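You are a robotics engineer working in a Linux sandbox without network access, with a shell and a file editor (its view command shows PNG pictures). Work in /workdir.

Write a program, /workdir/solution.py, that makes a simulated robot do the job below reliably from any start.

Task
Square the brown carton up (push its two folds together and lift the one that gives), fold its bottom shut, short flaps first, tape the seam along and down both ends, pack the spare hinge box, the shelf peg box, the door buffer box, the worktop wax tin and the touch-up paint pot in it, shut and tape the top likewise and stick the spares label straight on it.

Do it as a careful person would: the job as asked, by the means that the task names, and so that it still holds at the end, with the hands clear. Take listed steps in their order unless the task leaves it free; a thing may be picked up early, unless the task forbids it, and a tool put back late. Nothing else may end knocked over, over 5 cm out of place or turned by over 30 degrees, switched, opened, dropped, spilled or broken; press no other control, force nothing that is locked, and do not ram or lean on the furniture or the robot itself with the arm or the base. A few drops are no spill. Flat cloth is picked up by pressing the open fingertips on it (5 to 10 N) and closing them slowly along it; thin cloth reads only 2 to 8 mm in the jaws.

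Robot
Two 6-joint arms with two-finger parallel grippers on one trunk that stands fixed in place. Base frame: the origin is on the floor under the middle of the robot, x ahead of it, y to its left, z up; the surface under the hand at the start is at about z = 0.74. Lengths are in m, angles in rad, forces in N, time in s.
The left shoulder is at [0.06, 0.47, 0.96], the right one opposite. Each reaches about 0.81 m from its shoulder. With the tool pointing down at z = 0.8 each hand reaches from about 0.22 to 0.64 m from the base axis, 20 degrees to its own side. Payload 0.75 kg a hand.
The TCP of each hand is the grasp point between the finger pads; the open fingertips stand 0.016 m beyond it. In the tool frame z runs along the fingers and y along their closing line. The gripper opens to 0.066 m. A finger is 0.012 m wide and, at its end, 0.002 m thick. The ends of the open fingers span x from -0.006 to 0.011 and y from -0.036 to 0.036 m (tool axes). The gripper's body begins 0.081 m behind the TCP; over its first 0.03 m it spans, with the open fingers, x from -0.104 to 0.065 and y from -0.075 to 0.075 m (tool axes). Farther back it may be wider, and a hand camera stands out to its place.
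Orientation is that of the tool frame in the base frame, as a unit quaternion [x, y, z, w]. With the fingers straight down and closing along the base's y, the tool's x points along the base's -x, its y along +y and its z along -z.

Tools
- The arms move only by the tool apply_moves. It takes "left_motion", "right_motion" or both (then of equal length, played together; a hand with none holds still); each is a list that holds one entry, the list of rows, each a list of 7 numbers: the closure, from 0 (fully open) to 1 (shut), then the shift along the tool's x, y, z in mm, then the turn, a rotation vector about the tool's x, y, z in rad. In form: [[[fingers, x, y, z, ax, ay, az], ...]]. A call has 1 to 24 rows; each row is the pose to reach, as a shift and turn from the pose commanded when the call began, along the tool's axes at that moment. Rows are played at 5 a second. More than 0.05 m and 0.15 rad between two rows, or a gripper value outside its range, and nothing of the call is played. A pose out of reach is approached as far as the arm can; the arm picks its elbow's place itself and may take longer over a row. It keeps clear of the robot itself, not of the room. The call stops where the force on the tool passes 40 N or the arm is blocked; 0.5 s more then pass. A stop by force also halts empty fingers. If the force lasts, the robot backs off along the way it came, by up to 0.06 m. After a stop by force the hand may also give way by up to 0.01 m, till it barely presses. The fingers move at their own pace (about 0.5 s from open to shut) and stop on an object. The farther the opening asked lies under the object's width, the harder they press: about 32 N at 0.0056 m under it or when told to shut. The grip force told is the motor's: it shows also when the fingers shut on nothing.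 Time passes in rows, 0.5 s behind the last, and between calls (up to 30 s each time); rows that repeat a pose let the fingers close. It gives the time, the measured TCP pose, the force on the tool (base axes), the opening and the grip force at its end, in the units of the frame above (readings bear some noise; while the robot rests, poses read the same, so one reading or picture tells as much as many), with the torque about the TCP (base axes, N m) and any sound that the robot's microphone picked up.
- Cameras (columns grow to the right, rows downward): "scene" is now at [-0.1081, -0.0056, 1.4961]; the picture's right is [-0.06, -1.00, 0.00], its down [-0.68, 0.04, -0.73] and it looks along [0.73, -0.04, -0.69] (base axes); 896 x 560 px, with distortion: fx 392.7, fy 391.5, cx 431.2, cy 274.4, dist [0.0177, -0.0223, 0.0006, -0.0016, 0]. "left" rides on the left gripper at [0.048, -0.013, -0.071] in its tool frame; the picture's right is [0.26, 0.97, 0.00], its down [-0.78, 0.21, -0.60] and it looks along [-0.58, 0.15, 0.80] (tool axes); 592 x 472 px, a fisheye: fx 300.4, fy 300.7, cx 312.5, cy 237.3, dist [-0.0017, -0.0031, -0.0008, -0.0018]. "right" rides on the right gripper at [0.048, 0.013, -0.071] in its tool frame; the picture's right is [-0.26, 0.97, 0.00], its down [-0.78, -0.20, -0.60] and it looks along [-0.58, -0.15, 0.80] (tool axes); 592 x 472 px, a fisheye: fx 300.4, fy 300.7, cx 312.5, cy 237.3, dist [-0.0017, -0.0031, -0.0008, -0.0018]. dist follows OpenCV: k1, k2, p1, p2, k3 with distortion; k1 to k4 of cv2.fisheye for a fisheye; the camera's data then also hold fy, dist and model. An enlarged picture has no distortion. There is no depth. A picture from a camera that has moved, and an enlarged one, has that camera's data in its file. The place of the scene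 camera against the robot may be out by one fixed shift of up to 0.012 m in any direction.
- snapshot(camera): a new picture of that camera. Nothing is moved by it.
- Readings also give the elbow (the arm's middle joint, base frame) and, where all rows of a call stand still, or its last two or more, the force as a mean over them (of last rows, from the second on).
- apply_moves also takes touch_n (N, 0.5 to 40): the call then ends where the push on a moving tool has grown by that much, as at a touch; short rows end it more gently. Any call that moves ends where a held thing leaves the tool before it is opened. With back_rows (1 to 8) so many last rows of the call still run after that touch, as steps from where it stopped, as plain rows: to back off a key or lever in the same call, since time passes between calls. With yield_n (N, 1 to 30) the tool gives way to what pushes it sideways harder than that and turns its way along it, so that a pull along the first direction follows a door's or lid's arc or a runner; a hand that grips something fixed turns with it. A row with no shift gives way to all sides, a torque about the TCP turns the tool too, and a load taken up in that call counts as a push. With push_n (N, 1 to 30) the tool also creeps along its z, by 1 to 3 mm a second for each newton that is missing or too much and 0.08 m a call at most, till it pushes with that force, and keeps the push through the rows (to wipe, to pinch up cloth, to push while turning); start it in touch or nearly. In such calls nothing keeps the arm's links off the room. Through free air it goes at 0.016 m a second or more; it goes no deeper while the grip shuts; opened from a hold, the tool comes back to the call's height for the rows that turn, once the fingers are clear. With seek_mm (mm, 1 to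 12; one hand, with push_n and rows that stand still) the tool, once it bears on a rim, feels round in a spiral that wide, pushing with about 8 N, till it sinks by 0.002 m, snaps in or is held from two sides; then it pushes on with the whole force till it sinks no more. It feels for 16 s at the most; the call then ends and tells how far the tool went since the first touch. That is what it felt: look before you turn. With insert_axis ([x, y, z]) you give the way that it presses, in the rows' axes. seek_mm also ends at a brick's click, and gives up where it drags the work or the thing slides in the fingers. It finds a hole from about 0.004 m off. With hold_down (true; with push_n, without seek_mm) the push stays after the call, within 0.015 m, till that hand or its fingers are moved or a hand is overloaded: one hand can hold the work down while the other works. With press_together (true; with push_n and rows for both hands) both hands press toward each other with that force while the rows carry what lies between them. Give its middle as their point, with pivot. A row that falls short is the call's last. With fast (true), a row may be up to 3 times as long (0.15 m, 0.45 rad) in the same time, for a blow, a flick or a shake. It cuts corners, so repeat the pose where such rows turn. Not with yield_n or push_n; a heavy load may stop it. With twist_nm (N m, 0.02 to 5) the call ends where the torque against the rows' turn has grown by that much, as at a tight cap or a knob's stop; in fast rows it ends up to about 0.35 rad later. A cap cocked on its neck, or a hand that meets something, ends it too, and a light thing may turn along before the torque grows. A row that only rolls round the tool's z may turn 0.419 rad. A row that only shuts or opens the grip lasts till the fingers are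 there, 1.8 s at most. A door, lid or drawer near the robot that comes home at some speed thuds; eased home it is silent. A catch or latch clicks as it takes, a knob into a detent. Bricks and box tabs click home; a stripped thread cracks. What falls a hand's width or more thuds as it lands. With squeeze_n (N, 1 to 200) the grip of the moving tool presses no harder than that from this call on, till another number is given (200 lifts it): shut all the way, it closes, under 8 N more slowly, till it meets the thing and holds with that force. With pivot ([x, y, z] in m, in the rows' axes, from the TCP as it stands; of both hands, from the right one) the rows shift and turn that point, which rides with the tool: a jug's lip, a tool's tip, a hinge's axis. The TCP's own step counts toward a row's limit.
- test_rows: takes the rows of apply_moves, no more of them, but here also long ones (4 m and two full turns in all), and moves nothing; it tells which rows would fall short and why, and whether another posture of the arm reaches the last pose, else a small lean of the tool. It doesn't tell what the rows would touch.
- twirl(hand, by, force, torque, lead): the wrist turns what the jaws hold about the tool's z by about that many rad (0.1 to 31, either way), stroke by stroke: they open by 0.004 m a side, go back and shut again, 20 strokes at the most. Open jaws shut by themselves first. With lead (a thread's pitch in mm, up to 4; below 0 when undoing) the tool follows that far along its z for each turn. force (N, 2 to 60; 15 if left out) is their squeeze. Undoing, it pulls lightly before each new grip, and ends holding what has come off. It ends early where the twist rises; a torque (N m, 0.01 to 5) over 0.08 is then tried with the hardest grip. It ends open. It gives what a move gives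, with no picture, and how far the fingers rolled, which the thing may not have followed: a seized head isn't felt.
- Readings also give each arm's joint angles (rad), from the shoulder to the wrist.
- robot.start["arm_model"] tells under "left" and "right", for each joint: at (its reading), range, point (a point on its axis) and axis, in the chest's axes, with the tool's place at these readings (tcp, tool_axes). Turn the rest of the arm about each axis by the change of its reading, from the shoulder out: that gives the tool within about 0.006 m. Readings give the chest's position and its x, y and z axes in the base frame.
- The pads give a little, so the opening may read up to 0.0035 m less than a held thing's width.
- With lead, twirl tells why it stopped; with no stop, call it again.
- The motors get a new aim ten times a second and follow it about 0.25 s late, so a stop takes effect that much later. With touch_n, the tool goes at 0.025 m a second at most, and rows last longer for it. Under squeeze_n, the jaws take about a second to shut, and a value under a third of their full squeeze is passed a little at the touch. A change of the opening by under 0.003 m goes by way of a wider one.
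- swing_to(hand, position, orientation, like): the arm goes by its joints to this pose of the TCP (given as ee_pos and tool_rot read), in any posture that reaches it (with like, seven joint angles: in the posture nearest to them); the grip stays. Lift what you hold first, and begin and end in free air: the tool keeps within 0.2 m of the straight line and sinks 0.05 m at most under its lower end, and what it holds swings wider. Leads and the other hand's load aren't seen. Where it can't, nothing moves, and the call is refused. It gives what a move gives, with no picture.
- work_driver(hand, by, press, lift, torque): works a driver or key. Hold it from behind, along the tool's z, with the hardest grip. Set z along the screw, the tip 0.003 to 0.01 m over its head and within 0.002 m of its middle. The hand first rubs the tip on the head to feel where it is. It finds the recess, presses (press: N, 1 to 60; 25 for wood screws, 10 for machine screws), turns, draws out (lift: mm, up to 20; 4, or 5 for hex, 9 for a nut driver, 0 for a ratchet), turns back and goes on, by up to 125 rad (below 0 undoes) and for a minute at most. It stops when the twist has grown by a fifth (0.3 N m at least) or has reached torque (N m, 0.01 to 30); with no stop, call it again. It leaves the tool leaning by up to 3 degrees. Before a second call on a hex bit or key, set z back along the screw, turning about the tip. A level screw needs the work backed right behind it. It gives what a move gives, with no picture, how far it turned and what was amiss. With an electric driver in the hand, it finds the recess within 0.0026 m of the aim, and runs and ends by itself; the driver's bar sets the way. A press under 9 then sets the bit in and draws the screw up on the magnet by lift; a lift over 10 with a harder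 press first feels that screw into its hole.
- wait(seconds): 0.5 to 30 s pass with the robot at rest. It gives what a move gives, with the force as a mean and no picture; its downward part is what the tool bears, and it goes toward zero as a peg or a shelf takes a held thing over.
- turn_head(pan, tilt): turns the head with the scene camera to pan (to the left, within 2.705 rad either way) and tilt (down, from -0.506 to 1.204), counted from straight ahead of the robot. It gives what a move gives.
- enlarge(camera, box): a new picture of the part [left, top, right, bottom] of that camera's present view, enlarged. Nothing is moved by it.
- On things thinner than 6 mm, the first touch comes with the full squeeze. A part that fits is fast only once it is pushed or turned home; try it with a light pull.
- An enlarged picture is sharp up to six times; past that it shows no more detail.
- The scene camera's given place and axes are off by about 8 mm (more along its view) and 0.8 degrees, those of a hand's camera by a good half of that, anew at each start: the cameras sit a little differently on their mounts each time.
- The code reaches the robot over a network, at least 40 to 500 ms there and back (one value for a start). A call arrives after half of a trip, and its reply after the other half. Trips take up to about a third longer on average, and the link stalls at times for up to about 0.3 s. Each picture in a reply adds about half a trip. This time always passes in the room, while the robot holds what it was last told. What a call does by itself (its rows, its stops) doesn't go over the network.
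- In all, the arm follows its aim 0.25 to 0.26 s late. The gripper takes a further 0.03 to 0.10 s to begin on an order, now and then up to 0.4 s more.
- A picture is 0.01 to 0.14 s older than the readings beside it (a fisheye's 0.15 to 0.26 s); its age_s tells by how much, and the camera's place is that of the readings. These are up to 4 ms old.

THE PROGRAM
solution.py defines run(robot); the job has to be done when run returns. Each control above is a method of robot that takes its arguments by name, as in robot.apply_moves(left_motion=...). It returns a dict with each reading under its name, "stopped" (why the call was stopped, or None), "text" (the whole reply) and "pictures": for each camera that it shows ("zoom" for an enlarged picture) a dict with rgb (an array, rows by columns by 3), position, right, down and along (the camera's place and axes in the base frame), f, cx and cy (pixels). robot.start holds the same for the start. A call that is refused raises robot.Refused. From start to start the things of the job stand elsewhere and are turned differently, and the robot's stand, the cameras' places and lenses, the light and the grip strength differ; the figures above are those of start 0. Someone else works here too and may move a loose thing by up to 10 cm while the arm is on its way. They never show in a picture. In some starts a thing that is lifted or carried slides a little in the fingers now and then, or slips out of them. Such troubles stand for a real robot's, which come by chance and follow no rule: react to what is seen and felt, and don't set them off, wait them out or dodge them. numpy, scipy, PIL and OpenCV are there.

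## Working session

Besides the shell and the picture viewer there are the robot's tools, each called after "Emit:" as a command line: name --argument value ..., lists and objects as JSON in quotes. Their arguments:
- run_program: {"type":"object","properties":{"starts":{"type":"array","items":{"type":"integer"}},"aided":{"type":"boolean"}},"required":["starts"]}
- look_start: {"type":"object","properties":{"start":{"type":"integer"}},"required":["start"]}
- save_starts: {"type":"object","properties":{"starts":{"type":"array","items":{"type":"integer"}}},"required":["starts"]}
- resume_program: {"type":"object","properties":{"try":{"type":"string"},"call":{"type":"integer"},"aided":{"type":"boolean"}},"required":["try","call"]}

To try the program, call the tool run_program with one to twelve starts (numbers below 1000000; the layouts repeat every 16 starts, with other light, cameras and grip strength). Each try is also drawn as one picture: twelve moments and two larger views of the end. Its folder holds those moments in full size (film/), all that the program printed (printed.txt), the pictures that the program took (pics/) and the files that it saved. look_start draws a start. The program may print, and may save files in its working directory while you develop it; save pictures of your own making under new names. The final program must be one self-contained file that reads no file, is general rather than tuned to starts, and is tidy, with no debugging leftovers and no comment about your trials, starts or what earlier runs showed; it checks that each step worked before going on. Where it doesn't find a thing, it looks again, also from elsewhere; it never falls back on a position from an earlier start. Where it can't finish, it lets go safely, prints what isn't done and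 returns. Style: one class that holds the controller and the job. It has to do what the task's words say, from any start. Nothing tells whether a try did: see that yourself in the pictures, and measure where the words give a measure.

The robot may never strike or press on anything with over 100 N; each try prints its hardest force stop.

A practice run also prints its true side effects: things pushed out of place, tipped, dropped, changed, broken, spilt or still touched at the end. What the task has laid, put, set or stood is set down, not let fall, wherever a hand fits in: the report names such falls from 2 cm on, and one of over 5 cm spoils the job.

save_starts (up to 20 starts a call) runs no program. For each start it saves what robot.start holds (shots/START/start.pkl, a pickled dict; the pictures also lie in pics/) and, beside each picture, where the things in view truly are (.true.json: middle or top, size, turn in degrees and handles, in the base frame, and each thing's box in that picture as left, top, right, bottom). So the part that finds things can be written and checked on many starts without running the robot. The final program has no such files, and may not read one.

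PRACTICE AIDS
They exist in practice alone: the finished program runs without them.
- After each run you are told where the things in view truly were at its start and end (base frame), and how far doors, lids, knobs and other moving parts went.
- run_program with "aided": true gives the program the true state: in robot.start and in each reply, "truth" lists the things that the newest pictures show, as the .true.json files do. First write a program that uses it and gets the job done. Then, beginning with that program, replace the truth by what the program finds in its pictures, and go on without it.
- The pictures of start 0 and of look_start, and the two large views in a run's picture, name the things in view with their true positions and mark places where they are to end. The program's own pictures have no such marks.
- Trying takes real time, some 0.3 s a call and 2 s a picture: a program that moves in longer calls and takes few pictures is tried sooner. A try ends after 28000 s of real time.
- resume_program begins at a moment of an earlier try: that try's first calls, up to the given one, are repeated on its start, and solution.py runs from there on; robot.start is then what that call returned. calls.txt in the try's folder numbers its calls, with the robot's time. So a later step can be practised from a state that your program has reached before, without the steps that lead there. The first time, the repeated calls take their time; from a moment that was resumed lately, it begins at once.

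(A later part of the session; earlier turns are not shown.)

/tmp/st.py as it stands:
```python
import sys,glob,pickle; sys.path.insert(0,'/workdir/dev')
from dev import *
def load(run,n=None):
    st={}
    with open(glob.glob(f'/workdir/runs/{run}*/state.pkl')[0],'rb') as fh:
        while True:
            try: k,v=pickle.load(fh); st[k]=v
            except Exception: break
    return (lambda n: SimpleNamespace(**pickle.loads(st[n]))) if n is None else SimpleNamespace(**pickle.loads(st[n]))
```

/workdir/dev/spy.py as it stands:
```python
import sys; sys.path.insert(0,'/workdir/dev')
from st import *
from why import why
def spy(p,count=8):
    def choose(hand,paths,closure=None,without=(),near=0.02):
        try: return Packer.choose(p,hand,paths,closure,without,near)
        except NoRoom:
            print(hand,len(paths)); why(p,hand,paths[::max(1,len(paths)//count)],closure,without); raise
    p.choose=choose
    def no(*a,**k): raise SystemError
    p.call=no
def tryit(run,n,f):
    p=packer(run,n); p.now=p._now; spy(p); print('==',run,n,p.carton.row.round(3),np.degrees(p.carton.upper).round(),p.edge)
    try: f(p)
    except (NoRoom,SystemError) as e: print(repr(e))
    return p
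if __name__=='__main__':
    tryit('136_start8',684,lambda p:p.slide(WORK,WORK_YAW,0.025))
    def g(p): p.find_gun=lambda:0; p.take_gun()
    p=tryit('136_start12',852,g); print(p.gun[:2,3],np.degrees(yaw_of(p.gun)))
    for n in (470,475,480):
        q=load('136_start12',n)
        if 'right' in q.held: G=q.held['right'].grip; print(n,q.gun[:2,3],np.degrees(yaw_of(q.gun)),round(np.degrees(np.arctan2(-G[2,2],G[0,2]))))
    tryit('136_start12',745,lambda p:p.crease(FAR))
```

Emit:
run_program --starts '[17,19,18,20,23,24,27,28,30,31]' --aided true

```text
start 17: the program ran to its end; ended at 2172 s after 958 calls; force stops 0; side effects: none; picture: runs/139_start17/film.png
truly, at the start (base frame, m): brown carton middle [0.379, -0.102, 0.742], turned -75.0 degrees; spare hinge box middle [0.35, 0.371, 0.757], turned 17.0 degrees; brown carton inside top [0.336, -0.114, 0.828], turned -75.0 degrees; shelf peg box middle [0.368, 0.247, 0.753], turned -36.0 degrees; door buffer box middle [0.486, 0.3, 0.755], turned -93.0 degrees; worktop wax tin middle [0.5, 0.181, 0.753], turned 59.0 degrees; touch-up paint pot middle [0.395, 0.136, 0.765], turned 145.0 degrees; spares label middle [0.627, 0.195, 0.815], turned -118.0 degrees; brown carton left wall middle [0.37, -0.068, 0.749], turned to 2.0 degrees (shut 90.0, open 0.0); brown carton left bottom flap middle [0.283, -0.091, 0.749], turned to 0.0 degrees (shut 90.0, open 0.0); brown carton front bottom flap middle [0.288, -0.126, 0.742], turned to 0.0 degrees (shut 90.0, open 0.0); brown carton left top flap middle [0.457, -0.046, 0.749], turned to 0.0 degrees (shut 90.0, open 0.0); brown carton front top flap middle [0.47, -0.078, 0.742], turned to 0.0 degrees (shut 90.0, open 0.0); brown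 carton back wall middle [0.422, -0.267, 0.752], turned to 178.0 degrees (shut 90.0, open 0.0); brown carton back bottom flap middle [0.331, -0.29, 0.752], turned to 0.0 degrees (shut 90.0, open 0.0); brown carton back top flap middle [0.513, -0.243, 0.752], turned to 0.0 degrees (shut 90.0, open 0.0)
truly, at the end (base frame, m): brown carton middle [0.35, -0.095, 0.792], turned 50.0 degrees; door buffer box middle [0.446, -0.17, 0.792], turned -39.0 degrees; worktop wax tin middle [0.443, -0.169, 0.821], turned 163.0 degrees; touch-up paint pot middle [0.384, -0.119, 0.794], turned -41.0 degrees; spares label middle [0.627, 0.195, 0.815], turned -118.0 degrees
truly, parts that move: brown carton left wall turns from 90 (shut) to 0 (open) degrees: 2 at the start, 2 to 115.3 on the way, 88.6 at the end; brown carton left bottom flap turns from 90 (shut) to 0 (open) degrees: 0 at the start, -2 to 158.1 on the way, 89.7 at the end; brown carton front bottom flap turns from 90 (shut) to 0 (open) degrees: 0 at the start, -2 to 90.4 on the way, 90 at the end; brown carton left top flap turns from 90 (shut) to 0 (open) degrees: 0 at the start, 0 to 152.8 on the way, 90.3 at the end; brown carton front top flap turns from 90 (shut) to 0 (open) degrees: 0 at the start, -89.7 to 90.3 on the way, 90.2 at the end; brown carton back wall turns from 90 (shut) to 0 (open) degrees: 178 at the start, 45 to 178 on the way, 91.4 at the end; brown carton back bottom flap turns from 90 (shut) to 0 (open) degrees: 0 at the start, -1.5 to 90.6 on the way, 90 at the end; brown carton back top flap turns from 90 (shut) to 0 (open) degrees: 0 at the start, -93 to 90.4 on the way, 90.3 at the end
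[0] aside topple
[471] tape | rr| rr| r| r| snap
[858] Drawing back, because the tape does not run along the seam and down both ends. shut_and_tape:2065 tape_seam:1857
[900] Drawing back, because the long flaps have not stayed down. shut_and_tape:2064 shut_long_flaps:1720
[926] Drawing back, because the long flaps have not stayed down. shut_and_tape:2064 shut_long_flaps:1720
[950] Drawing back, because the long flaps have not stayed down. shut_and_tape:2064 shut_long_flaps:1720
[957] Stopped because the long flaps have not stayed down. shut_and_tape:2064 shut_long_flaps:1720
1943s real

start 19: the program ran to its end; ended at 1892 s after 927 calls; force stops 0; side effects: none; picture: runs/139_start19/film.png
truly, at the start (base frame, m): brown carton middle [0.446, -0.131, 0.742], turned -95.0 degrees; spare hinge box middle [0.383, 0.174, 0.757], turned -34.0 degrees; brown carton inside top [0.402, -0.126, 0.828], turned -95.0 degrees; shelf peg box middle [0.367, 0.077, 0.753], turned 166.0 degrees; door buffer box middle [0.536, 0.276, 0.755], turned 175.0 degrees; worktop wax tin middle [0.608, 0.039, 0.753], turned 162.0 degrees; touch-up paint pot middle [0.581, 0.171, 0.765], turned 164.0 degrees; spares label middle [0.675, 0.196, 0.815], turned -68.0 degrees; brown carton left bottom flap middle [0.36, -0.087, 0.749], turned to 0.0 degrees (shut 90.0, open 0.0); brown carton front bottom flap middle [0.353, -0.122, 0.742], turned to 0.0 degrees (shut 90.0, open 0.0); brown carton back bottom flap middle [0.337, -0.291, 0.752], turned to 0.0 degrees (shut 90.0, open 0.0); brown carton left wall middle [0.45, -0.096, 0.749], turned to 2.0 degrees (shut 90.0, open 0.0); brown carton back wall middle [0.431, -0.3, 0.752], turned to 178.0 degrees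 (shut 90.0, open 0.0); brown carton left top flap middle [0.539, -0.104, 0.749], turned to 0.0 degrees (shut 90.0, open 0.0); brown carton front top flap middle [0.54, -0.139, 0.742], turned to 0.0 degrees (shut 90.0, open 0.0); brown carton back top flap middle [0.524, -0.308, 0.752], turned to 0.0 degrees (shut 90.0, open 0.0)
truly, at the end (base frame, m): brown carton middle [0.348, -0.091, 0.792], turned 48.0 degrees; spare hinge box middle [0.439, -0.172, 0.76], turned 137.0 degrees; shelf peg box middle [0.383, -0.117, 0.756], turned 138.0 degrees; door buffer box middle [0.441, -0.171, 0.792], turned 137.0 degrees; touch-up paint pot middle [0.379, -0.114, 0.794], turned -125.0 degrees; spares label middle [0.675, 0.196, 0.815], turned -68.0 degrees
truly, parts that move: brown carton left bottom flap turns from 90 (shut) to 0 (open) degrees: 0 at the start, -1.6 to 160 on the way, 89.8 at the end; brown carton front bottom flap turns from 90 (shut) to 0 (open) degrees: 0 at the start, -1.7 to 90.6 on the way, 90 at the end; brown carton back bottom flap turns from 90 (shut) to 0 (open) degrees: 0 at the start, -1.1 to 90.7 on the way, 90 at the end; brown carton left wall turns from 90 (shut) to 0 (open) degrees: 2 at the start, 2 to 118 on the way, 89.1 at the end; brown carton back wall turns from 90 (shut) to 0 (open) degrees: 178 at the start, 45 to 178 on the way, 90.9 at the end; brown carton left top flap turns from 90 (shut) to 0 (open) degrees: 0 at the start, 0 to 152.7 on the way, 90.3 at the end; brown carton front top flap turns from 90 (shut) to 0 (open) degrees: 0 at the start, -86.3 to 90.3 on the way, 90.3 at the end; brown carton back top flap turns from 90 (shut) to 0 (open) degrees: 0 at the start, -94.7 to 90.3 on the way, 90.3 at the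 end
[0] hook 
[443] tape | rr| rr| r| r| snap
[604] Drawing back, because something has slipped out of the jaws. pack:1890 hand_over:1924 shift_good:1176 set_down:1151
[830] Drawing back, because the tape does not run along the seam and down both ends. shut_and_tape:2065 tape_seam:1857
[868] Drawing back, because the long flaps have not stayed down. shut_and_tape:2064 shut_long_flaps:1720
[893] Drawing back, because the long flaps have not stayed down. shut_and_tape:2064 shut_long_flaps:1720
[918] Drawing back, because the long flaps have not stayed down. shut_and_tape:2064 shut_long_flaps:1720
[925] Stopped because the long flaps have not stayed down. shut_and_tape:2064 shut_long_flaps:1720
1719s real

start 18: the program ran to its end; ended at 1814 s after 902 calls; force stops 0; side effects: none; picture: runs/139_start18/film.png
truly, at the start (base frame, m): brown carton middle [0.461, -0.145, 0.742], turned -110.0 degrees; spare hinge box middle [0.365, 0.274, 0.757], turned -45.0 degrees; brown carton inside top [0.419, -0.13, 0.828], turned -110.0 degrees; shelf peg box middle [0.388, 0.171, 0.753], turned -84.0 degrees; door buffer box middle [0.464, 0.251, 0.755], turned 50.0 degrees; worktop wax tin middle [0.502, 0.109, 0.753], turned 61.0 degrees; touch-up paint pot middle [0.355, 0.075, 0.765], turned -42.0 degrees; spares label middle [0.651, 0.125, 0.815], turned -62.0 degrees; brown carton left bottom flap middle [0.388, -0.082, 0.749], turned to 0.0 degrees (shut 90.0, open 0.0); brown carton front bottom flap middle [0.373, -0.113, 0.742], turned to 0.0 degrees (shut 90.0, open 0.0); label feeder middle [0.673, 0.137, 0.777], turned -62.0 degrees; brown carton back bottom flap middle [0.316, -0.273, 0.752], turned to 0.0 degrees (shut 90.0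, open 0.0); brown carton left wall middle [0.473, -0.112, 0.749], turned to 2.0 degrees (shut 90.0, open 0.0); brown carton right bottom flap middle [0.308, -0.308, 0.745], turned to -0.0 degrees (shut 90.0, open 0.0); brown carton back wall middle [0.404, -0.305, 0.752], turned to 178.0 degrees (shut 90.0, open 0.0); brown carton left top flap middle [0.558, -0.142, 0.749], turned to 0.0 degrees (shut 90.0, open 0.0)
truly, at the end (base frame, m): brown carton middle [0.35, -0.092, 0.792], turned 49.0 degrees; spare hinge box middle [0.445, -0.169, 0.76], turned 139.0 degrees; shelf peg box middle [0.388, -0.119, 0.756], turned -41.0 degrees; door buffer box middle [0.446, -0.17, 0.792], turned -41.0 degrees; touch-up paint pot middle [0.382, -0.118, 0.794], turned 90.0 degrees; spares label middle [0.651, 0.125, 0.815], turned -62.0 degrees
truly, parts that move: brown carton left bottom flap turns from 90 (shut) to 0 (open) degrees: 0 at the start, 0 to 157.6 on the way, 89.7 at the end; brown carton front bottom flap turns from 90 (shut) to 0 (open) degrees: 0 at the start, -2 to 90.5 on the way, 90 at the end; brown carton back bottom flap turns from 90 (shut) to 0 (open) degrees: 0 at the start, -1.5 to 90.5 on the way, 90 at the end; brown carton left wall turns from 90 (shut) to 0 (open) degrees: 2 at the start, 2 to 114 on the way, 89.2 at the end; brown carton right bottom flap turns from 90 (shut) to 0 (open) degrees: -0 at the start, -4 to 161.2 on the way, 89.7 at the end; brown carton back wall turns from 90 (shut) to 0 (open) degrees: 178 at the start, 45 to 178 on the way, 90.8 at the end; brown carton left top flap turns from 90 (shut) to 0 (open) degrees: 0 at the start, 0 to 155 on the way, 90.8 at the end; brown carton front top flap turns from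 90 (shut) to 0 (open) degrees: 0 at the start, -90.7 to 90.4 on the way, 90.2 at the end
[0] aside 
[415] tape | rr| rrr| r| r| snap
[802] Drawing back, because the tape does not run along the seam and down both ends. shut_and_tape:2065 tape_seam:1857
[840] Drawing back, because the long flaps have not stayed down. shut_and_tape:2064 shut_long_flaps:1720
[867] Drawing back, because the long flaps have not stayed down. shut_and_tape:2064 shut_long_flaps:1720
[893] Drawing back, because the long flaps have not stayed down. shut_and_tape:2064 shut_long_flaps:1720
[901] Stopped because the long flaps have not stayed down. shut_and_tape:2064 shut_long_flaps:1720
1643s real

start 20: the program ran to its end; ended at 540 s after 322 calls; force stops 0; side effects: none; picture: runs/139_start20/film.png
truly, at the start (base frame, m): spare hinge box middle [0.332, 0.174, 0.757], turned 71.0 degrees; brown carton inside top [0.33, -0.296, 0.828], turned -92.0 degrees; shelf peg box middle [0.492, -0.021, 0.753], turned -32.0 degrees; door buffer box middle [0.456, -0.098, 0.755], turned 170.0 degrees; worktop wax tin middle [0.304, -0.095, 0.753], turned -63.0 degrees; touch-up paint pot middle [0.566, -0.201, 0.765], turned -99.0 degrees; spares label middle [0.45, 0.137, 0.815], turned -97.0 degrees; brown carton back top flap middle [0.463, -0.471, 0.752], turned to 0.0 degrees (shut 90.0, open 0.0); brown carton back wall middle [0.369, -0.468, 0.752], turned to 178.0 degrees (shut 90.0, open 0.0); brown carton front top flap middle [0.469, -0.301, 0.742], turned to 0.0 degrees (shut 90.0, open 0.0); brown carton back bottom flap middle [0.275, -0.464, 0.752], turned to 0.0 degrees (shut 90.0, open 0.0); brown carton left top flap middle [0.466, -0.266, 0.749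], turned to 0.0 degrees (shut 90.0, open 0.0); brown carton left wall middle [0.376, -0.263, 0.749], turned to 2.0 degrees (shut 90.0, open 0.0); brown carton front bottom flap middle [0.281, -0.295, 0.742], turned to 0.0 degrees (shut 90.0, open 0.0); brown carton left bottom flap middle [0.286, -0.26, 0.749], turned to 0.0 degrees (shut 90.0, open 0.0); blue tape gun middle [0.444, -0.693, 0.769], turned 27.0 degrees
truly, at the end (base frame, m): brown carton middle [0.375, -0.298, 0.742], turned -92.0 degrees; spare hinge box middle [0.332, 0.174, 0.757], turned 71.0 degrees; brown carton inside top [0.33, -0.296, 0.828], turned -92.0 degrees; shelf peg box middle [0.606, 0.244, 0.753], turned -46.0 degrees; door buffer box middle [0.384, 0.261, 0.755], turned -179.0 degrees; worktop wax tin middle [0.485, 0.263, 0.753], turned -64.0 degrees; touch-up paint pot middle [0.295, 0.035, 0.765], turned -72.0 degrees; spares label middle [0.45, 0.137, 0.815], turned -97.0 degrees; blue tape gun middle [0.444, -0.693, 0.769], turned 27.0 degrees; brown carton right bottom flap middle [0.278, -0.5, 0.745], turned to -0.0 degrees (shut 90.0, open 0.0); brown carton back bottom flap middle [0.275, -0.464, 0.752], turned to 0.0 degrees (shut 90.0, open 0.0); brown carton back wall middle [0.369, -0.468, 0.752], turned to 178.0 degrees (shut 90.0, open 0.0)
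truly, parts that move: brown carton back top flap turns from 90 (shut) to 0 (open) degrees: 0 at the start, 0 to 0 on the way, 0 at the end; brown carton back wall turns from 90 (shut) to 0 (open) degrees: 178 at the start, 178 to 178 on the way, 178 at the end; brown carton front top flap turns from 90 (shut) to 0 (open) degrees: 0 at the start, 0 to 0 on the way, 0 at the end; brown carton back bottom flap turns from 90 (shut) to 0 (open) degrees: 0 at the start, 0 to 0 on the way, 0 at the end; brown carton left top flap turns from 90 (shut) to 0 (open) degrees: 0 at the start, 0 to 0 on the way, 0 at the end; brown carton left wall turns from 90 (shut) to 0 (open) degrees: 2 at the start, 2 to 2 on the way, 2 at the end; brown carton front bottom flap turns from 90 (shut) to 0 (open) degrees: 0 at the start, 0 to 0 on the way, 0 at the end; brown carton left bottom flap turns from 90 (shut) to 0 (open) degrees: 0 at the start, 0 to 0 on the way, 0 at the end
[0] aside 
[209] Drawing back, because the touch-up paint pot is not to be seen. clear_away:1225 find_good:1067 search:1049
[245] Drawing back, because the touch-up paint pot is not to be seen. clear_away:1216 right_good:1182 find_good:1067 search:1049
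[281] Drawing back, because the touch-up paint pot is not to be seen. clear_away:1216 right_good:1182 find_good:1067 search:1049
[317] Drawing back, because the touch-up paint pot is not to be seen. clear_away:1216 right_good:1182 find_good:1067 search:1049
[321] Stopped because the touch-up paint pot is not to be seen. ready:227 get_ready:2047 clear_table:1236 clear_away:1216 right_good:1182
619s real

start 23: the program ran to its end; ended at 1472 s after 728 calls; force stops 0; side effects: none; picture: runs/139_start23/film.png
truly, at the start (base frame, m): brown carton middle [0.349, -0.255, 0.742], turned -64.0 degrees; spare hinge box middle [0.328, 0.19, 0.757], turned 78.0 degrees; brown carton inside top [0.309, -0.275, 0.828], turned -64.0 degrees; shelf peg box middle [0.403, -0.034, 0.753], turned 71.0 degrees; door buffer box middle [0.358, 0.081, 0.755], turned -150.0 degrees; worktop wax tin middle [0.312, -0.047, 0.753], turned -117.0 degrees; touch-up paint pot middle [0.493, -0.078, 0.765], turned 164.0 degrees; spares label middle [0.476, 0.109, 0.815], turned -88.0 degrees; brown carton front bottom flap middle [0.264, -0.297, 0.742], turned to 0.0 degrees (shut 90.0, open 0.0); brown carton left bottom flap middle [0.252, -0.264, 0.749], turned to 0.0 degrees (shut 90.0, open 0.0); brown carton back bottom flap middle [0.34, -0.449, 0.752], turned to 0.0 degrees (shut 90.0, open 0.0); brown carton left wall middle [0.333, -0.224, 0.749], turned to 2.0 degrees (shut 90.0, open 0.0); brown carton back wall middle [0.424, -0.407, 0.752], turned to 178.0 degrees (shut 90.0, open 0.0); brown carton front top flap middle [0.433, -0.214, 0.742], turned to 0.0 degrees (shut 90.0, open 0.0); brown carton left top flap middle [0.414, -0.184,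 0.749], turned to 0.0 degrees (shut 90.0, open 0.0); brown carton back top flap middle [0.508, -0.366, 0.752], turned to 0.0 degrees (shut 90.0, open 0.0)
truly, at the end (base frame, m): brown carton middle [0.389, -0.106, 0.792], turned 7.0 degrees; spare hinge box middle [0.404, -0.222, 0.761], turned -83.0 degrees; brown carton inside top [0.399, -0.192, 0.748], turned 7.0 degrees; shelf peg box middle [0.602, 0.252, 0.753], turned 46.0 degrees; door buffer box middle [0.438, 0.271, 0.755], turned 179.0 degrees; worktop wax tin middle [0.278, 0.312, 0.753], turned -112.0 degrees; touch-up paint pot middle [0.542, 0.309, 0.765], turned 151.0 degrees; spares label middle [0.477, 0.11, 0.815], turned -89.0 degrees; blue tape gun middle [0.375, -0.643, 0.769], turned -5.0 degrees; brown carton back top flap middle [0.418, -0.309, 0.873], turned to -46.6 degrees (shut 90.0, open 0.0)
truly, parts that move: brown carton front bottom flap turns from 90 (shut) to 0 (open) degrees: 0 at the start, -2.3 to 90.4 on the way, 90.2 at the end; brown carton left bottom flap turns from 90 (shut) to 0 (open) degrees: 0 at the start, -0.2 to 154 on the way, 90 at the end; brown carton back bottom flap turns from 90 (shut) to 0 (open) degrees: 0 at the start, -1.5 to 90.4 on the way, 90 at the end; brown carton left wall turns from 90 (shut) to 0 (open) degrees: 2 at the start, 2 to 114.7 on the way, 88.2 at the end; brown carton back wall turns from 90 (shut) to 0 (open) degrees: 178 at the start, 45 to 178 on the way, 91.8 at the end; brown carton front top flap turns from 90 (shut) to 0 (open) degrees: 0 at the start, -81.8 to 4.5 on the way, -40 at the end; brown carton left top flap turns from 90 (shut) to 0 (open) degrees: 0 at the start, 0 to 0 on the way, -0 at the end; brown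 carton back top flap turns from 90 (shut) to 0 (open) degrees: 0 at the start, -93.8 to 1 on the way, -46.6 at the end
[0] hook 
[548] tape | rr| rr| r| r| snap
[624] Drawing back, because the fingers came down on the spare hinge box. pack:1891 pick:1134
[665] Drawing back, because the fingers came down on the shelf peg box. pack:1890 hand_over:1924 shift_good:1168 pick:1134
[684] Drawing back, because the fingers came down on the shelf peg box. pack:1890 hand_over:1924 shift_good:1168 pick:1134
[702] Drawing back, because the fingers came down on the shelf peg box. pack:1890 hand_over:1924 shift_good:1168 pick:1134
[720] Drawing back, because the fingers came down on the shelf peg box. pack:1890 hand_over:1924 shift_good:1168 pick:1134
[726] Stopped because the fingers came down on the shelf peg box. pack:1890 hand_over:1924 shift_good:1168 pick:1134
1420s real

start 24: the program ran to its end; ended at 2297 s after 1023 calls; force stops 0; side effects: none; picture: runs/139_start24/film.png
truly, at the start (base frame, m): brown carton middle [0.452, -0.188, 0.742], turned -70.0 degrees; spare hinge box middle [0.595, 0.028, 0.757], turned 46.0 degrees; brown carton inside top [0.41, -0.204, 0.828], turned -70.0 degrees; shelf peg box middle [0.373, 0.063, 0.753], turned -64.0 degrees; door buffer box middle [0.381, 0.172, 0.755], turned 108.0 degrees; worktop wax tin middle [0.475, 0.045, 0.753], turned 43.0 degrees; touch-up paint pot middle [0.48, 0.178, 0.765], turned 129.0 degrees; spares label middle [0.603, 0.21, 0.815], turned -67.0 degrees; brown carton left bottom flap middle [0.355, -0.186, 0.749], turned to 0.0 degrees (shut 90.0, open 0.0); brown carton front bottom flap middle [0.364, -0.221, 0.742], turned to 0.0 degrees (shut 90.0, open 0.0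); brown carton left wall middle [0.44, -0.155, 0.749], turned to 2.0 degrees (shut 90.0, open 0.0); brown carton left top flap middle [0.524, -0.124, 0.749], turned to 0.0 degrees (shut 90.0, open 0.0); brown carton front top flap middle [0.54, -0.156, 0.742], turned to 0.0 degrees (shut 90.0, open 0.0); brown carton back bottom flap middle [0.423, -0.38, 0.752], turned to 0.0 degrees (shut 90.0, open 0.0); brown carton back wall middle [0.511, -0.347, 0.752], turned to 178.0 degrees (shut 90.0, open 0.0); label feeder middle [0.627, 0.22, 0.777], turned -67.0 degrees
truly, at the end (base frame, m): brown carton middle [0.419, -0.033, 0.792], turned 0.0 degrees; spares label middle [0.411, -0.07, 0.845], turned -89.0 degrees; blue tape gun middle [0.515, -0.577, 0.769], turned 2.0 degrees
truly, parts that move: brown carton left bottom flap turns from 90 (shut) to 0 (open) degrees: 0 at the start, -1.3 to 159.4 on the way, 89.7 at the end; brown carton front bottom flap turns from 90 (shut) to 0 (open) degrees: 0 at the start, -1.9 to 90.7 on the way, 90 at the end; brown carton left wall turns from 90 (shut) to 0 (open) degrees: 2 at the start, 2 to 117.1 on the way, 89 at the end; brown carton left top flap turns from 90 (shut) to 0 (open) degrees: 0 at the start, 0 to 154.5 on the way, 91.7 at the end; brown carton front top flap turns from 90 (shut) to 0 (open) degrees: 0 at the start, -89.3 to 90.5 on the way, 90.3 at the end; brown carton back bottom flap turns from 90 (shut) to 0 (open) degrees: 0 at the start, -1.5 to 90.8 on the way, 90 at the end; brown carton back wall turns from 90 (shut) to 0 (open) degrees: 178 at the start, 45 to 178 on the way, 91 at the end; brown carton back top flap turns from 90 (shut) to 0 (open) degrees: 0 at the start, -94.5 to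 90.6 on the way, 90.1 at the end
[0] aside 
[470] tape | rr| rr| r| r| snap
[550] Drawing back, because something has slipped out of the jaws. pack:1898 travel:834 pass_through:855
[642] Drawing back, because something has slipped out of the jaws. pack:1891 pick:1143
[861] Once more, because the tape gun is not to be seen in the hand. take_gun:1779 see_gun:1801
[956] tape | rr| rr| r| r| snap, r| snap
[1018] The carton is packed, taped and labelled.
1980s real

start 27: the program ran to its end; ended at 2701 s after 1346 calls; force stops 0; side effects: none; picture: runs/139_start27/film.png
truly, at the start (base frame, m): spare hinge box middle [0.353, 0.171, 0.757], turned 89.0 degrees; brown carton inside top [0.473, -0.144, 0.828], turned -102.0 degrees; shelf peg box middle [0.392, 0.051, 0.753], turned 78.0 degrees; door buffer box middle [0.472, 0.196, 0.755], turned 90.0 degrees; worktop wax tin middle [0.519, 0.06, 0.753], turned 173.0 degrees; touch-up paint pot middle [0.556, 0.128, 0.765], turned 4.0 degrees; spares label middle [0.637, 0.224, 0.815], turned -82.0 degrees; brown carton left bottom flap middle [0.436, -0.1, 0.749], turned to 0.0 degrees (shut 90.0, open 0.0); brown carton front bottom flap middle [0.425, -0.134, 0.742], turned to 0.0 degrees (shut 90.0, open 0.0); brown carton back bottom flap middle [0.39, -0.3, 0.752], turned to 0.0 degrees (shut 90.0, open 0.0); brown carton left wall middle [0.524, -0.119, 0.749], turned to 2.0 degrees (shut 90.0, open 0.0); brown carton right bottom flap middle [0.386, -0.335, 0.745], turned to -0.0 degrees (shut 90.0, open 0.0); label feeder middle [0.663, 0.228, 0.777], turned -82.0 degrees; brown carton back wall middle [0.482, -0.32, 0.752], turned to 178.0 degrees (shut 90.0, open 0.0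)
truly, at the end (base frame, m): brown carton middle [0.343, -0.094, 0.792], turned 48.0 degrees; spare hinge box middle [0.441, -0.172, 0.76], turned -42.0 degrees; shelf peg box middle [0.384, -0.124, 0.756], turned -43.0 degrees; door buffer box middle [0.435, -0.168, 0.792], turned -42.0 degrees; worktop wax tin middle [0.44, -0.168, 0.821], turned -129.0 degrees; spares label middle [0.637, 0.224, 0.815], turned -82.0 degrees
truly, parts that move: brown carton left bottom flap turns from 90 (shut) to 0 (open) degrees: 0 at the start, 0 to 158.2 on the way, 89.8 at the end; brown carton front bottom flap turns from 90 (shut) to 0 (open) degrees: 0 at the start, -1.8 to 90.4 on the way, 90 at the end; brown carton back bottom flap turns from 90 (shut) to 0 (open) degrees: 0 at the start, -1.5 to 90.5 on the way, 90 at the end; brown carton left wall turns from 90 (shut) to 0 (open) degrees: 2 at the start, 2 to 120 on the way, 88 at the end; brown carton right bottom flap turns from 90 (shut) to 0 (open) degrees: -0 at the start, -4.5 to 160 on the way, 89.7 at the end; brown carton back wall turns from 90 (shut) to 0 (open) degrees: 178 at the start, 45 to 178 on the way, 92 at the end; brown carton left top flap turns from 90 (shut) to 0 (open) degrees: 0 at the start, 0 to 153.4 on the way, 91.1 at the end; brown carton front top flap turns from 90 (shut) to 0 (open) degrees: 0 at the start, -86.4 to 90.3 on the way, 90.2 at the end
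[0] aside topple
[153] Drawing back, because something has slipped out of the jaws. clear_away:1226 shift_good:1176 set_down:1148 travel:834 pass_through:855
[327] Drawing back, because a move fell short: out of reach. open_carton:2056 stand_up:1527 find_carton:1290 park:911 travel:834
[379] Drawing back, because the left hand does not meet the carton where it should. shut_and_tape:2062 shut_short_flaps:1671 hold_carton:1575 bear:775
[526] Drawing back, because the tape does not catch. shut_and_tape:2065 tape_seam:1851 start_tape:1827
[615] Drawing back, because the tape does not catch. shut_and_tape:2065 tape_seam:1851 start_tape:1827
[738] tape | rrr| rr| r| snap
[896] Drawing back, because the fingers came down on the door buffer box. pack:1891 pick:1134
[953] Drawing back, because the fingers came down on the worktop wax tin. pack:1891 pick:1134
[1004] Drawing back, because the fingers came down on the touch-up paint pot. pack:1891 pick:1134
[1223] Drawing back, because the tape does not run along the seam and down both ends. shut_and_tape:2065 tape_seam:1857
[1263] Drawing back, because the long flaps have not stayed down. shut_and_tape:2064 shut_long_flaps:1720
[1289] Drawing back, because the long flaps have not stayed down. shut_and_tape:2064 shut_long_flaps:1720
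[1334] Drawing back, because the long flaps have not stayed down. shut_and_tape:2064 shut_long_flaps:1720
[1341] Stopped because the long flaps have not stayed down. shut_and_tape:2064 shut_long_flaps:1720
2460s real

start 28: the program ran to its end; ended at 1735 s after 949 calls; force stops 1, the hardest at 42 N; side effects: none; picture: runs/139_start28/film.png
truly, at the start (base frame, m): brown carton middle [0.355, -0.215, 0.742], turned -90.0 degrees; spare hinge box middle [0.526, -0.024, 0.757], turned 3.0 degrees; brown carton inside top [0.31, -0.215, 0.828], turned -90.0 degrees; shelf peg box middle [0.294, 0.18, 0.753], turned 22.0 degrees; door buffer box middle [0.355, -0.057, 0.755], turned -151.0 degrees; worktop wax tin middle [0.404, 0.143, 0.753], turned -2.0 degrees; touch-up paint pot middle [0.441, -0.049, 0.765], turned -13.0 degrees; spares label middle [0.48, 0.08, 0.815], turned -90.0 degrees; label feeder middle [0.506, 0.08, 0.777], turned -90.0 degrees; brown carton left wall middle [0.355, -0.18, 0.749], turned to 2.0 degrees (shut 90.0, open 0.0); brown carton left bottom flap middle [0.265, -0.18, 0.749], turned to 0.0 degrees (shut 90.0, open 0.0); brown carton front bottom flap middle [0.261, -0.215, 0.742], turned to 0.0 degrees (shut 90.0, open 0.0); brown carton left top flap middle [0.445, -0.18, 0.749], turned to 0.0 degrees (shut 90.0, open 0.0); brown carton back wall middle [0.355, -0.385, 0.752], turned to 178.0 degrees (shut 90.0, open 0.0); brown carton back bottom flap middle [0.261, -0.385, 0.752], turned to 0.0 degrees (shut 90.0, open 0.0); brown carton front top flap middle [0.449, -0.215, 0.742], turned to 0.0 degrees (shut 90.0, open 0.0)
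truly, at the end (base frame, m): brown carton middle [0.348, -0.084, 0.876], turned -132.0 degrees; spare hinge box middle [0.579, 0.295, 0.757], turned 136.0 degrees; brown carton inside top [0.413, -0.142, 0.921], turned -132.0 degrees; shelf peg box middle [0.297, 0.126, 0.753], turned -1.0 degrees; door buffer box middle [0.376, 0.254, 0.755], turned -180.0 degrees; worktop wax tin middle [0.404, 0.143, 0.753], turned -2.0 degrees; touch-up paint pot middle [0.492, 0.242, 0.765], turned 16.0 degrees; spares label middle [0.48, 0.08, 0.815], turned -90.0 degrees; blue tape gun middle [0.258, -0.693, 0.767], turned -174.0 degrees
truly, parts that move: brown carton left wall turns from 90 (shut) to 0 (open) degrees: 2 at the start, 2 to 121.1 on the way, 87.7 at the end; brown carton left bottom flap turns from 90 (shut) to 0 (open) degrees: 0 at the start, -0.3 to 156.8 on the way, 91.2 at the end; brown carton front bottom flap turns from 90 (shut) to 0 (open) degrees: 0 at the start, -1.5 to 90.4 on the way, 90.3 at the end; brown carton left top flap turns from 90 (shut) to 0 (open) degrees: 0 at the start, 0 to 0 on the way, 0 at the end; brown carton back wall turns from 90 (shut) to 0 (open) degrees: 178 at the start, 45 to 178 on the way, 92.3 at the end; brown carton back bottom flap turns from 90 (shut) to 0 (open) degrees: 0 at the start, -1.5 to 90.3 on the way, 90.3 at the end; brown carton front top flap turns from 90 (shut) to 0 (open) degrees: 0 at the start, -3.4 to 2.7 on the way, -3.3 at the end; brown carton back top flap turns from 90 (shut) to 0 (open) degrees: 0 at the start, -1.5 to 4.4 on the way, 4.3 at the end
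[0] hook topple
[155] Drawing back, because the right hand has no room for its work. clear_away:1223 shift_good:1168 pick:1126 way_to:1121 choose:124
[167] Drawing back, because the right hand has no room for its work. clear_away:1223 shift_good:1168 pick:1126 way_to:1121 choose:124
[202] Drawing back, because the right hand has no room for its work. clear_away:1223 shift_good:1168 pick:1126 way_to:1121 choose:124
[214] Drawing back, because the right hand has no room for its work. clear_away:1223 shift_good:1168 pick:1126 way_to:1121 choose:124
[233] Drawing back, because something has slipped out of the jaws. clear_away:1223 shift_good:1176 set_down:1148 travel:834 pass_through:855
[536] Once more, because something has slipped out of the jaws. take_gun:1778 by:751
[548] Once more, because something has slipped out of the jaws. take_gun:1779 see_gun:1788 travel:834 pass_through:855
[630] Drawing back, because the tape does not run along the seam and down both ends. shut_and_tape:2065 tape_seam:1857
[733] Drawing back, because the tape does not run along the seam and down both ends. shut_and_tape:2065 tape_seam:1857
[836] Drawing back, because the tape does not run along the seam and down both ends. shut_and_tape:2065 tape_seam:1857
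[926] Drawing back, because a move fell short: stopped in row 18 (left hand): the arm was blocked; the commanded pose is now the measure shut_and_tape:2065 tape_seam:1852 aside:224 hook:213
[944] Stopped because a move fell short: stopped in row 18 (left hand): the arm was blocked; the commanded pose is now the measured one. shut_and_tape:2065 tape_seam:1852 aside:224 hook:213
1652s real

start 30: the program ran to its end; ended at 2426 s after 1027 calls; force stops 0; side effects: none; picture: runs/139_start30/film.png
truly, at the start (base frame, m): brown carton middle [0.432, -0.1, 0.742], turned -57.0 degrees; spare hinge box middle [0.45, 0.188, 0.757], turned 93.0 degrees; brown carton inside top [0.395, -0.124, 0.828], turned -57.0 degrees; shelf peg box middle [0.345, 0.161, 0.753], turned 93.0 degrees; door buffer box middle [0.292, 0.306, 0.755], turned 66.0 degrees; worktop wax tin middle [0.545, 0.106, 0.753], turned 165.0 degrees; touch-up paint pot middle [0.456, 0.302, 0.765], turned -155.0 degrees; spares label middle [0.572, 0.231, 0.815], turned -72.0 degrees; brown carton left bottom flap middle [0.338, -0.12, 0.749], turned to 0.0 degrees (shut 90.0, open 0.0); brown carton left wall middle [0.413, -0.071, 0.749], turned to 2.0 degrees (shut 90.0, open 0.0); brown carton front bottom flap middle [0.354, -0.151, 0.742], turned to 0.0 degrees (shut 90.0, open 0.0); brown carton left top flap middle [0.488, -0.021, 0.749], turned to 0.0 degrees (shut 90.0, open 0.0); brown carton front top flap middle [0.511, -0.048, 0.742], turned to 0.0 degrees (shut 90.0, open 0.0); brown carton back bottom flap middle [0.447, -0.293, 0.752], turned to 0.0 degrees (shut 90.0, open 0.0); brown carton back wall middle [0.526, -0.242, 0.752], turned to 178.0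 degrees (shut 90.0, open 0.0); brown carton back top flap middle [0.604, -0.191, 0.752], turned to 0.0 degrees (shut 90.0, open 0.0)
truly, at the end (base frame, m): brown carton middle [0.356, -0.081, 0.792], turned 48.0 degrees; spare hinge box middle [0.451, -0.163, 0.76], turned -42.0 degrees; shelf peg box middle [0.387, -0.102, 0.756], turned 139.0 degrees; door buffer box middle [0.451, -0.159, 0.792], turned -42.0 degrees; worktop wax tin middle [0.447, -0.154, 0.821], turned -72.0 degrees; touch-up paint pot middle [0.391, -0.101, 0.794], turned -56.0 degrees; spares label middle [0.572, 0.231, 0.815], turned -72.0 degrees
truly, parts that move: brown carton left bottom flap turns from 90 (shut) to 0 (open) degrees: 0 at the start, -2.4 to 153.4 on the way, 89.7 at the end; brown carton left wall turns from 90 (shut) to 0 (open) degrees: 2 at the start, 2 to 115.9 on the way, 88.5 at the end; brown carton front bottom flap turns from 90 (shut) to 0 (open) degrees: 0 at the start, -2.2 to 90.4 on the way, 90 at the end; brown carton left top flap turns from 90 (shut) to 0 (open) degrees: 0 at the start, 0 to 154.4 on the way, 90 at the end; brown carton front top flap turns from 90 (shut) to 0 (open) degrees: 0 at the start, -85.8 to 90.3 on the way, 90.3 at the end; brown carton back bottom flap turns from 90 (shut) to 0 (open) degrees: 0 at the start, -1.5 to 90.4 on the way, 90 at the end; brown carton back wall turns from 90 (shut) to 0 (open) degrees: 178 at the start, 45 to 178 on the way, 91.5 at the end; brown carton back top flap turns from 90 (shut) to 0 (open) degrees: 0 at the start, -94.5 to 90.3 on the way, 90.3 at the end
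[0] aside 
[396] Drawing back, because the tape does not run along the seam and down both ends. shut_and_tape:2065 tape_seam:1857
[502] tape | rr| rr| r| r| snap
[608] Drawing back, because the shelf peg box has moved. pack:1891 pick:1130
[934] Drawing back, because the tape does not run along the seam and down both ends. shut_and_tape:2065 tape_seam:1857
[971] Drawing back, because the long flaps have not stayed down. shut_and_tape:2064 shut_long_flaps:1720
[995] Drawing back, because the long flaps have not stayed down. shut_and_tape:2064 shut_long_flaps:1720
[1019] Drawing back, because the long flaps have not stayed down. shut_and_tape:2064 shut_long_flaps:1720
[1026] Stopped because the long flaps have not stayed down. shut_and_tape:2064 shut_long_flaps:1720
2112s real

start 31: the program ran to its end; ended at 2541 s after 1343 calls; force stops 1, the hardest at 40 N; side effects: none; picture: runs/139_start31/film.png
truly, at the start (base frame, m): brown carton middle [0.329, -0.233, 0.742], turned -85.0 degrees; spare hinge box middle [0.331, 0.068, 0.757], turned -141.0 degrees; brown carton inside top [0.285, -0.237, 0.828], turned -85.0 degrees; shelf peg box middle [0.306, 0.226, 0.753], turned -75.0 degrees; door buffer box middle [0.277, -0.035, 0.755], turned 86.0 degrees; worktop wax tin middle [0.37, -0.035, 0.753], turned 125.0 degrees; touch-up paint pot middle [0.583, -0.061, 0.765], turned 171.0 degrees; spares label middle [0.541, 0.105, 0.815], turned -82.0 degrees; brown carton back wall middle [0.345, -0.402, 0.752], turned to 178.0 degrees (shut 90.0, open 0.0); brown carton back top flap middle [0.438, -0.394, 0.752], turned to 0.0 degrees (shut 90.0, open 0.0); brown carton back bottom flap middle [0.251, -0.411, 0.752], turned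 to 0.0 degrees (shut 90.0, open 0.0); brown carton front top flap middle [0.423, -0.225, 0.742], turned to 0.0 degrees (shut 90.0, open 0.0); brown carton left wall middle [0.326, -0.198, 0.749], turned to 2.0 degrees (shut 90.0, open 0.0); brown carton left top flap middle [0.416, -0.19, 0.749], turned to 0.0 degrees (shut 90.0, open 0.0); brown carton front bottom flap middle [0.236, -0.241, 0.742], turned to 0.0 degrees (shut 90.0, open 0.0); brown carton left bottom flap middle [0.237, -0.206, 0.749], turned to 0.0 degrees (shut 90.0, open 0.0)
truly, at the end (base frame, m): brown carton middle [0.347, -0.086, 0.792], turned 47.0 degrees; spare hinge box middle [0.428, -0.159, 0.76], turned -42.0 degrees; door buffer box middle [0.444, -0.164, 0.792], turned -41.0 degrees; worktop wax tin middle [0.435, -0.153, 0.821], turned -81.0 degrees; touch-up paint pot middle [0.375, -0.103, 0.794], turned -76.0 degrees; spares label middle [0.541, 0.105, 0.815], turned -82.0 degrees; blue tape gun middle [0.463, -0.645, 0.769], turned 27.0 degrees
truly, parts that move: brown carton back wall turns from 90 (shut) to 0 (open) degrees: 178 at the start, 45 to 178 on the way, 91.7 at the end; brown carton back top flap turns from 90 (shut) to 0 (open) degrees: 0 at the start, -92.2 to 90.5 on the way, 90.2 at the end; brown carton back bottom flap turns from 90 (shut) to 0 (open) degrees: 0 at the start, -1.4 to 90.3 on the way, 90 at the end; brown carton front top flap turns from 90 (shut) to 0 (open) degrees: 0 at the start, -89.8 to 90.4 on the way, 90.3 at the end; brown carton left wall turns from 90 (shut) to 0 (open) degrees: 2 at the start, 2 to 119.1 on the way, 88.3 at the end; brown carton left top flap turns from 90 (shut) to 0 (open) degrees: 0 at the start,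 0 to 149.9 on the way, 90.9 at the end; brown carton front bottom flap turns from 90 (shut) to 0 (open) degrees: 0 at the start, -3.1 to 90.3 on the way, 90 at the end; brown carton left bottom flap turns from 90 (shut) to 0 (open) degrees: 0 at the start, 0 to 155.4 on the way, 89.7 at the end
[0] aside 
[135] Drawing back, because a move fell short: stopped in row 1 (right hand): the force on the tool passed its limit at 40 N (the readin refine_calibration:972 calibrate:960
[203] Drawing back, because the worktop wax tin has moved. clear_away:1226 shift_good:1168 pick:1130
[244] Drawing back, because something has slipped out of the jaws. clear_away:1223 shift_good:1176 set_down:1152
[488] Drawing back, because the tape does not catch. shut_and_tape:2065 tape_seam:1851 start_tape:1827
[594] Drawing back, because something has slipped out of the jaws. shut_and_tape:2065 tape_seam:1855 return_gun:1805 set_down:1148 travel:834
[719] tape | rr| rr| r| r| snap
[779] Drawing back, because something has slipped out of the jaws. pack:1890 hand_over:1924 shift_good:1176 set_down:1148 travel:834
[885] Drawing back, because something has slipped out of the jaws. pack:1898 travel:834 pass_through:855
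[1111] Once more, because the tape gun is not to be seen in the hand. take_gun:1779 see_gun:1801
[1163] Drawing back, because the tape does not catch. shut_and_tape:2065 tape_seam:1851 start_tape:1827
[1274] Drawing back, because the tape does not run along the seam and down both ends. shut_and_tape:2065 tape_seam:1857
[1311] Drawing back, because the long flaps have not stayed down. shut_and_tape:2064 shut_long_flaps:1720
[1335] Drawing back, because the long flaps have not stayed down. shut_and_tape:2064 shut_long_flaps:1720
[1342] Stopped because the long flaps have not stayed down. shut_and_tape:2064 shut_long_flaps:1720
2546s real
```

```bash
cd /workdir && for k in 18 19; do echo $k; grep '^  T' runs/139_start$k/log.txt | sed 's/est\[[^t]*true/ /' | cut -c3-100 | awk -v n=0 '{n++; if(n>22) print}'; done; echo 18inv;  grep '^  T' runs/139_start18/log.txt | sed 's/est\[[^t]*true/ /' | cut -c3-100 | sed -n 12,23p
```

```text
18
T402 -185,65  [-210,-11,53]p61w2,0 g23.2 F-0,-6 d1 L5,26  snap
T745 162,25  [162,-2,29]p58w-5,1 g21.6 F-0,-3 d0 L0,18  
T747 162,-44  [161,-2,-39]p66w-3,1 g21.6 F-5,-5 d0 L-0,20  
T749 123,-44  [139,1,-43]p62w-4,0 g22.6 F11,-3 d0 L-0,18  r
T751 123,-31  [141,0,-27]p60w-4,0 g22.6 F9,-4 d0 L-0,19  
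T753 123,-20  [139,1,-16]p59w-2,0 g22.6 F9,-5 d0 L-0,19  r
T755 124,5  [128,3,6]p58w2,0 g22.3 F5,-3 d0 L0,19  
T757 124,20  [120,2,13]p57w5,0 g21.6 F3,-3 d0 L0,20  
T759 114,20  [117,-3,19]p56w5,1 g21.6 F4,-4 d0 L1,18  
T761 108,6  [111,-2,7]p55w5,1 g21.6 F4,0 d0 L1,20  r
T763 80,4  [83,0,8]p59w5,0 g21.6 F1,2 d0 L1,20  r
T765 35,4  [41,0,7]p60w5,0 g21.6 F4,4 d0 L1,20  rr
T768 aside  [39,0,7]p60w5,0 g21.6 F2,4 d0 L2,24  rrrrr
T770 -40,3  [-37,1,7]p53w5,1 g21.6 F3,5 d0 L2,24  rrr
T772 -110,3  [-104,2,7]p43w3,0 g21.5 F2,3 d0 L2,24  rrr
T774 -128,4  [-134,3,-5]p36w4,0 g21.5 F-0,-4 d0 L2,26  
T776 -141,2  [-139,3,2]p29w4,1 g21.5 F1,-4 d0 L2,25  
T778 -141,-12  [-139,4,-10]p28w4,0 g21.5 F0,-3 d0 L2,24  
T780 -116,-12  [-135,4,-14]p31w1,1 g22.1 F-16,6 d12 L5,23  r
T782 -116,-30  [-134,6,-14]p26w1,2 g21.7 F-18,13 d21 L5,23  
T784 -116,-48  [-134,7,-14]p21w-2,0 g22.6 F-19,13 d30 L5,23  
T786 -135,-46  [-169,3,-42]p44w-0,1 g22.1 F-0,-6 d31 L5,24  
T788 -165,-30  [-203,8,-29]p52w1,1 g22.1 F1,-5 d31 L5,24  
T790 -185,65  [-226,7,65]p54w-0,1 g22.1 F1,-6 d31 L5,24  snap
19
T428 -185,65  [-209,-15,53]p61w2,0 g23.6 F1,-6 d1 L3,25  snap
T771 162,25  [156,2,28]p59w-5,1 g22.0 F1,-3 d0 L0,18  
T773 162,-44  [159,3,-39]p66w-6,0 g22.0 F-5,-5 d0 L-0,18  
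T775 123,-44  [140,4,-41]p61w-6,0 g22.4 F10,-5 d0 L0,19  r
T777 123,-31  [139,5,-26]p60w-4,0 g22.4 F9,-5 d0 L0,19  
T779 123,-20  [139,5,-14]p58w-3,0 g22.4 F8,-4 d0 L0,18  r
T781 124,5  [125,7,6]p58w0,-1 g22.3 F4,-3 d0 L-0,18  
T783 124,20  [121,6,14]p55w5,0 g22.0 F3,-3 d0 L-0,19  
T785 114,20  [118,5,21]p54w4,0 g21.7 F4,-4 d0 L0,18  
T787 108,6  [108,5,8]p54w4,0 g21.7 F3,1 d1 L0,18  
T789 80,4  [83,4,8]p57w3,0 g21.6 F1,1 d1 L0,18  r
T791 35,4  [40,5,8]p59w4,0 g21.6 F3,3 d1 L0,18  rr
T795 aside  [44,0,8]p58w5,0 g21.9 F1,2 d2 L6,19  rrrrr
T797 -40,3  [-34,1,8]p50w5,0 g21.9 F2,1 d2 L6,22  rrr
T799 -110,3  [-108,0,7]p42w4,0 g21.9 F1,-0 d2 L7,21  r
T801 -128,4  [-136,0,-1]p35w4,0 g21.6 F1,-4 d2 L7,21  
T803 -141,2  [-141,1,11]p28w5,0 g21.6 F1,-3 d2 L7,22  
T805 -141,-12  [-144,1,-4]p28w5,0 g21.9 F0,-2 d2 L7,21  
T807 -116,-12  [-130,3,-2]p29w3,1 g22.2 F-20,10 d9 L14,22  r
T809 -116,-30  [-133,1,-13]p27w0,1 g22.1 F-21,13 d15 L20,23  r
T811 -116,-48  [-133,3,-14]p22w-2,2 g21.7 F-24,15 d23 L29,22  
T813 -135,-46  [-156,4,-32]p43w1,1 g21.8 F-1,-6 d23 L28,24  
T815 -165,-30  [-193,7,-21]p51w2,1 g21.8 F0,-6 d23 L28,23  
T817 -185,65  [-212,6,73]p53w2,1 g21.8 F-1,-6 d23 L28,21  snap
18inv
T380 aside  [38,-6,10]p60w4,0 g21.7 F3,6 d0 L3,26  rrrrr
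T382 -40,3  [-35,-5,10]p52w4,1 g21.7 F2,4 d0 L4,26  rr
T384 -110,3  [-102,-3,10]p43w4,1 g21.7 F1,3 d0 L4,27  rrr
T386 -128,4  [-125,-5,9]p33w2,1 g21.7 F-1,1 d0 L4,26  
T388 -141,2  [-143,-6,2]p30w3,1 g22.1 F1,-3 d0 L4,26  
T390 -141,-12  [-141,-6,-13]p29w3,1 g22.1 F-0,-2 d0 L4,26  
T392 -116,-12  [-138,-5,-36]p36w2,0 g23.1 F-11,-2 d1 L5,26  r
T394 -116,-30  [-137,-8,-53]p36w1,0 g23.2 F-10,2 d1 L5,26  r
T396 -116,-48  [-137,-7,-71]p37w2,0 g23.2 F-12,1 d1 L5,26  
T398 -135,-46  [-153,-13,-58]p51w2,1 g23.1 F-2,-6 d1 L5,26  
T400 -165,-30  [-189,-11,-42]p59w1,0 g23.2 F-1,-6 d1 L5,27  
T402 -185,65  [-210,-11,53]p61w2,0 g23.2 F-0,-6 d1 L5,26  snap
```

```bash
cd /workdir && cat /tmp/leg.py | head -30; OMP_NUM_THREADS=1 python3 /tmp/leg.py '139'
```

```text
import sys; sys.path.insert(0,'/workdir/dev')
from spy import *
import st as S
out=[]
for d in sorted(glob.glob(f'/workdir/runs/{sys.argv[1]}_start*')):
    run=os.path.basename(d); log=open(d+'/log.txt').read()
    g=glob.glob; S.glob.glob=lambda p,_g=g: [d] if p.rstrip('*').endswith(run) else _g(p)
    ns=[int(x) for x in re.findall(r'== tape_seam  \[(\d+)\]',log)]
    if not ns: S.glob.glob=g; continue
    V=views(run); pics=sorted(glob.glob(d+'/pics/*'))
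    for n in ns:
        p=packer(run,n); v=fill(V[max(k for k in V if k<=n)]); _,f,nn=p.frame()
        w=p.top()-(LENGTH+BOARD)*f-np.arange(-0.0,0.1,0.0005)[:,None,None]*Z-np.arange(-0.04,0.04,0.0005)[None,:,None]*nn
        im=sample(v.rgb,project(v,w)).copy(); cv2.putText(im,f"{run.split('start')[1]}{'I' if p.carton.height>0.85 else 'U'}",(2,195),0,0.6,(0,255,255),2)
        for k in (1,2,3,4,5): im[20*k,:8]=255
        out.append(im)
    S.glob.glob=g
out+=[0*out[0]]*(-len(out)%10)
cv2.imwrite('/workdir/tmp/m.png',np.vstack([np.hstack(out[i:i+10]) for i in range(0,len(out),10)])[...,::-1])
```

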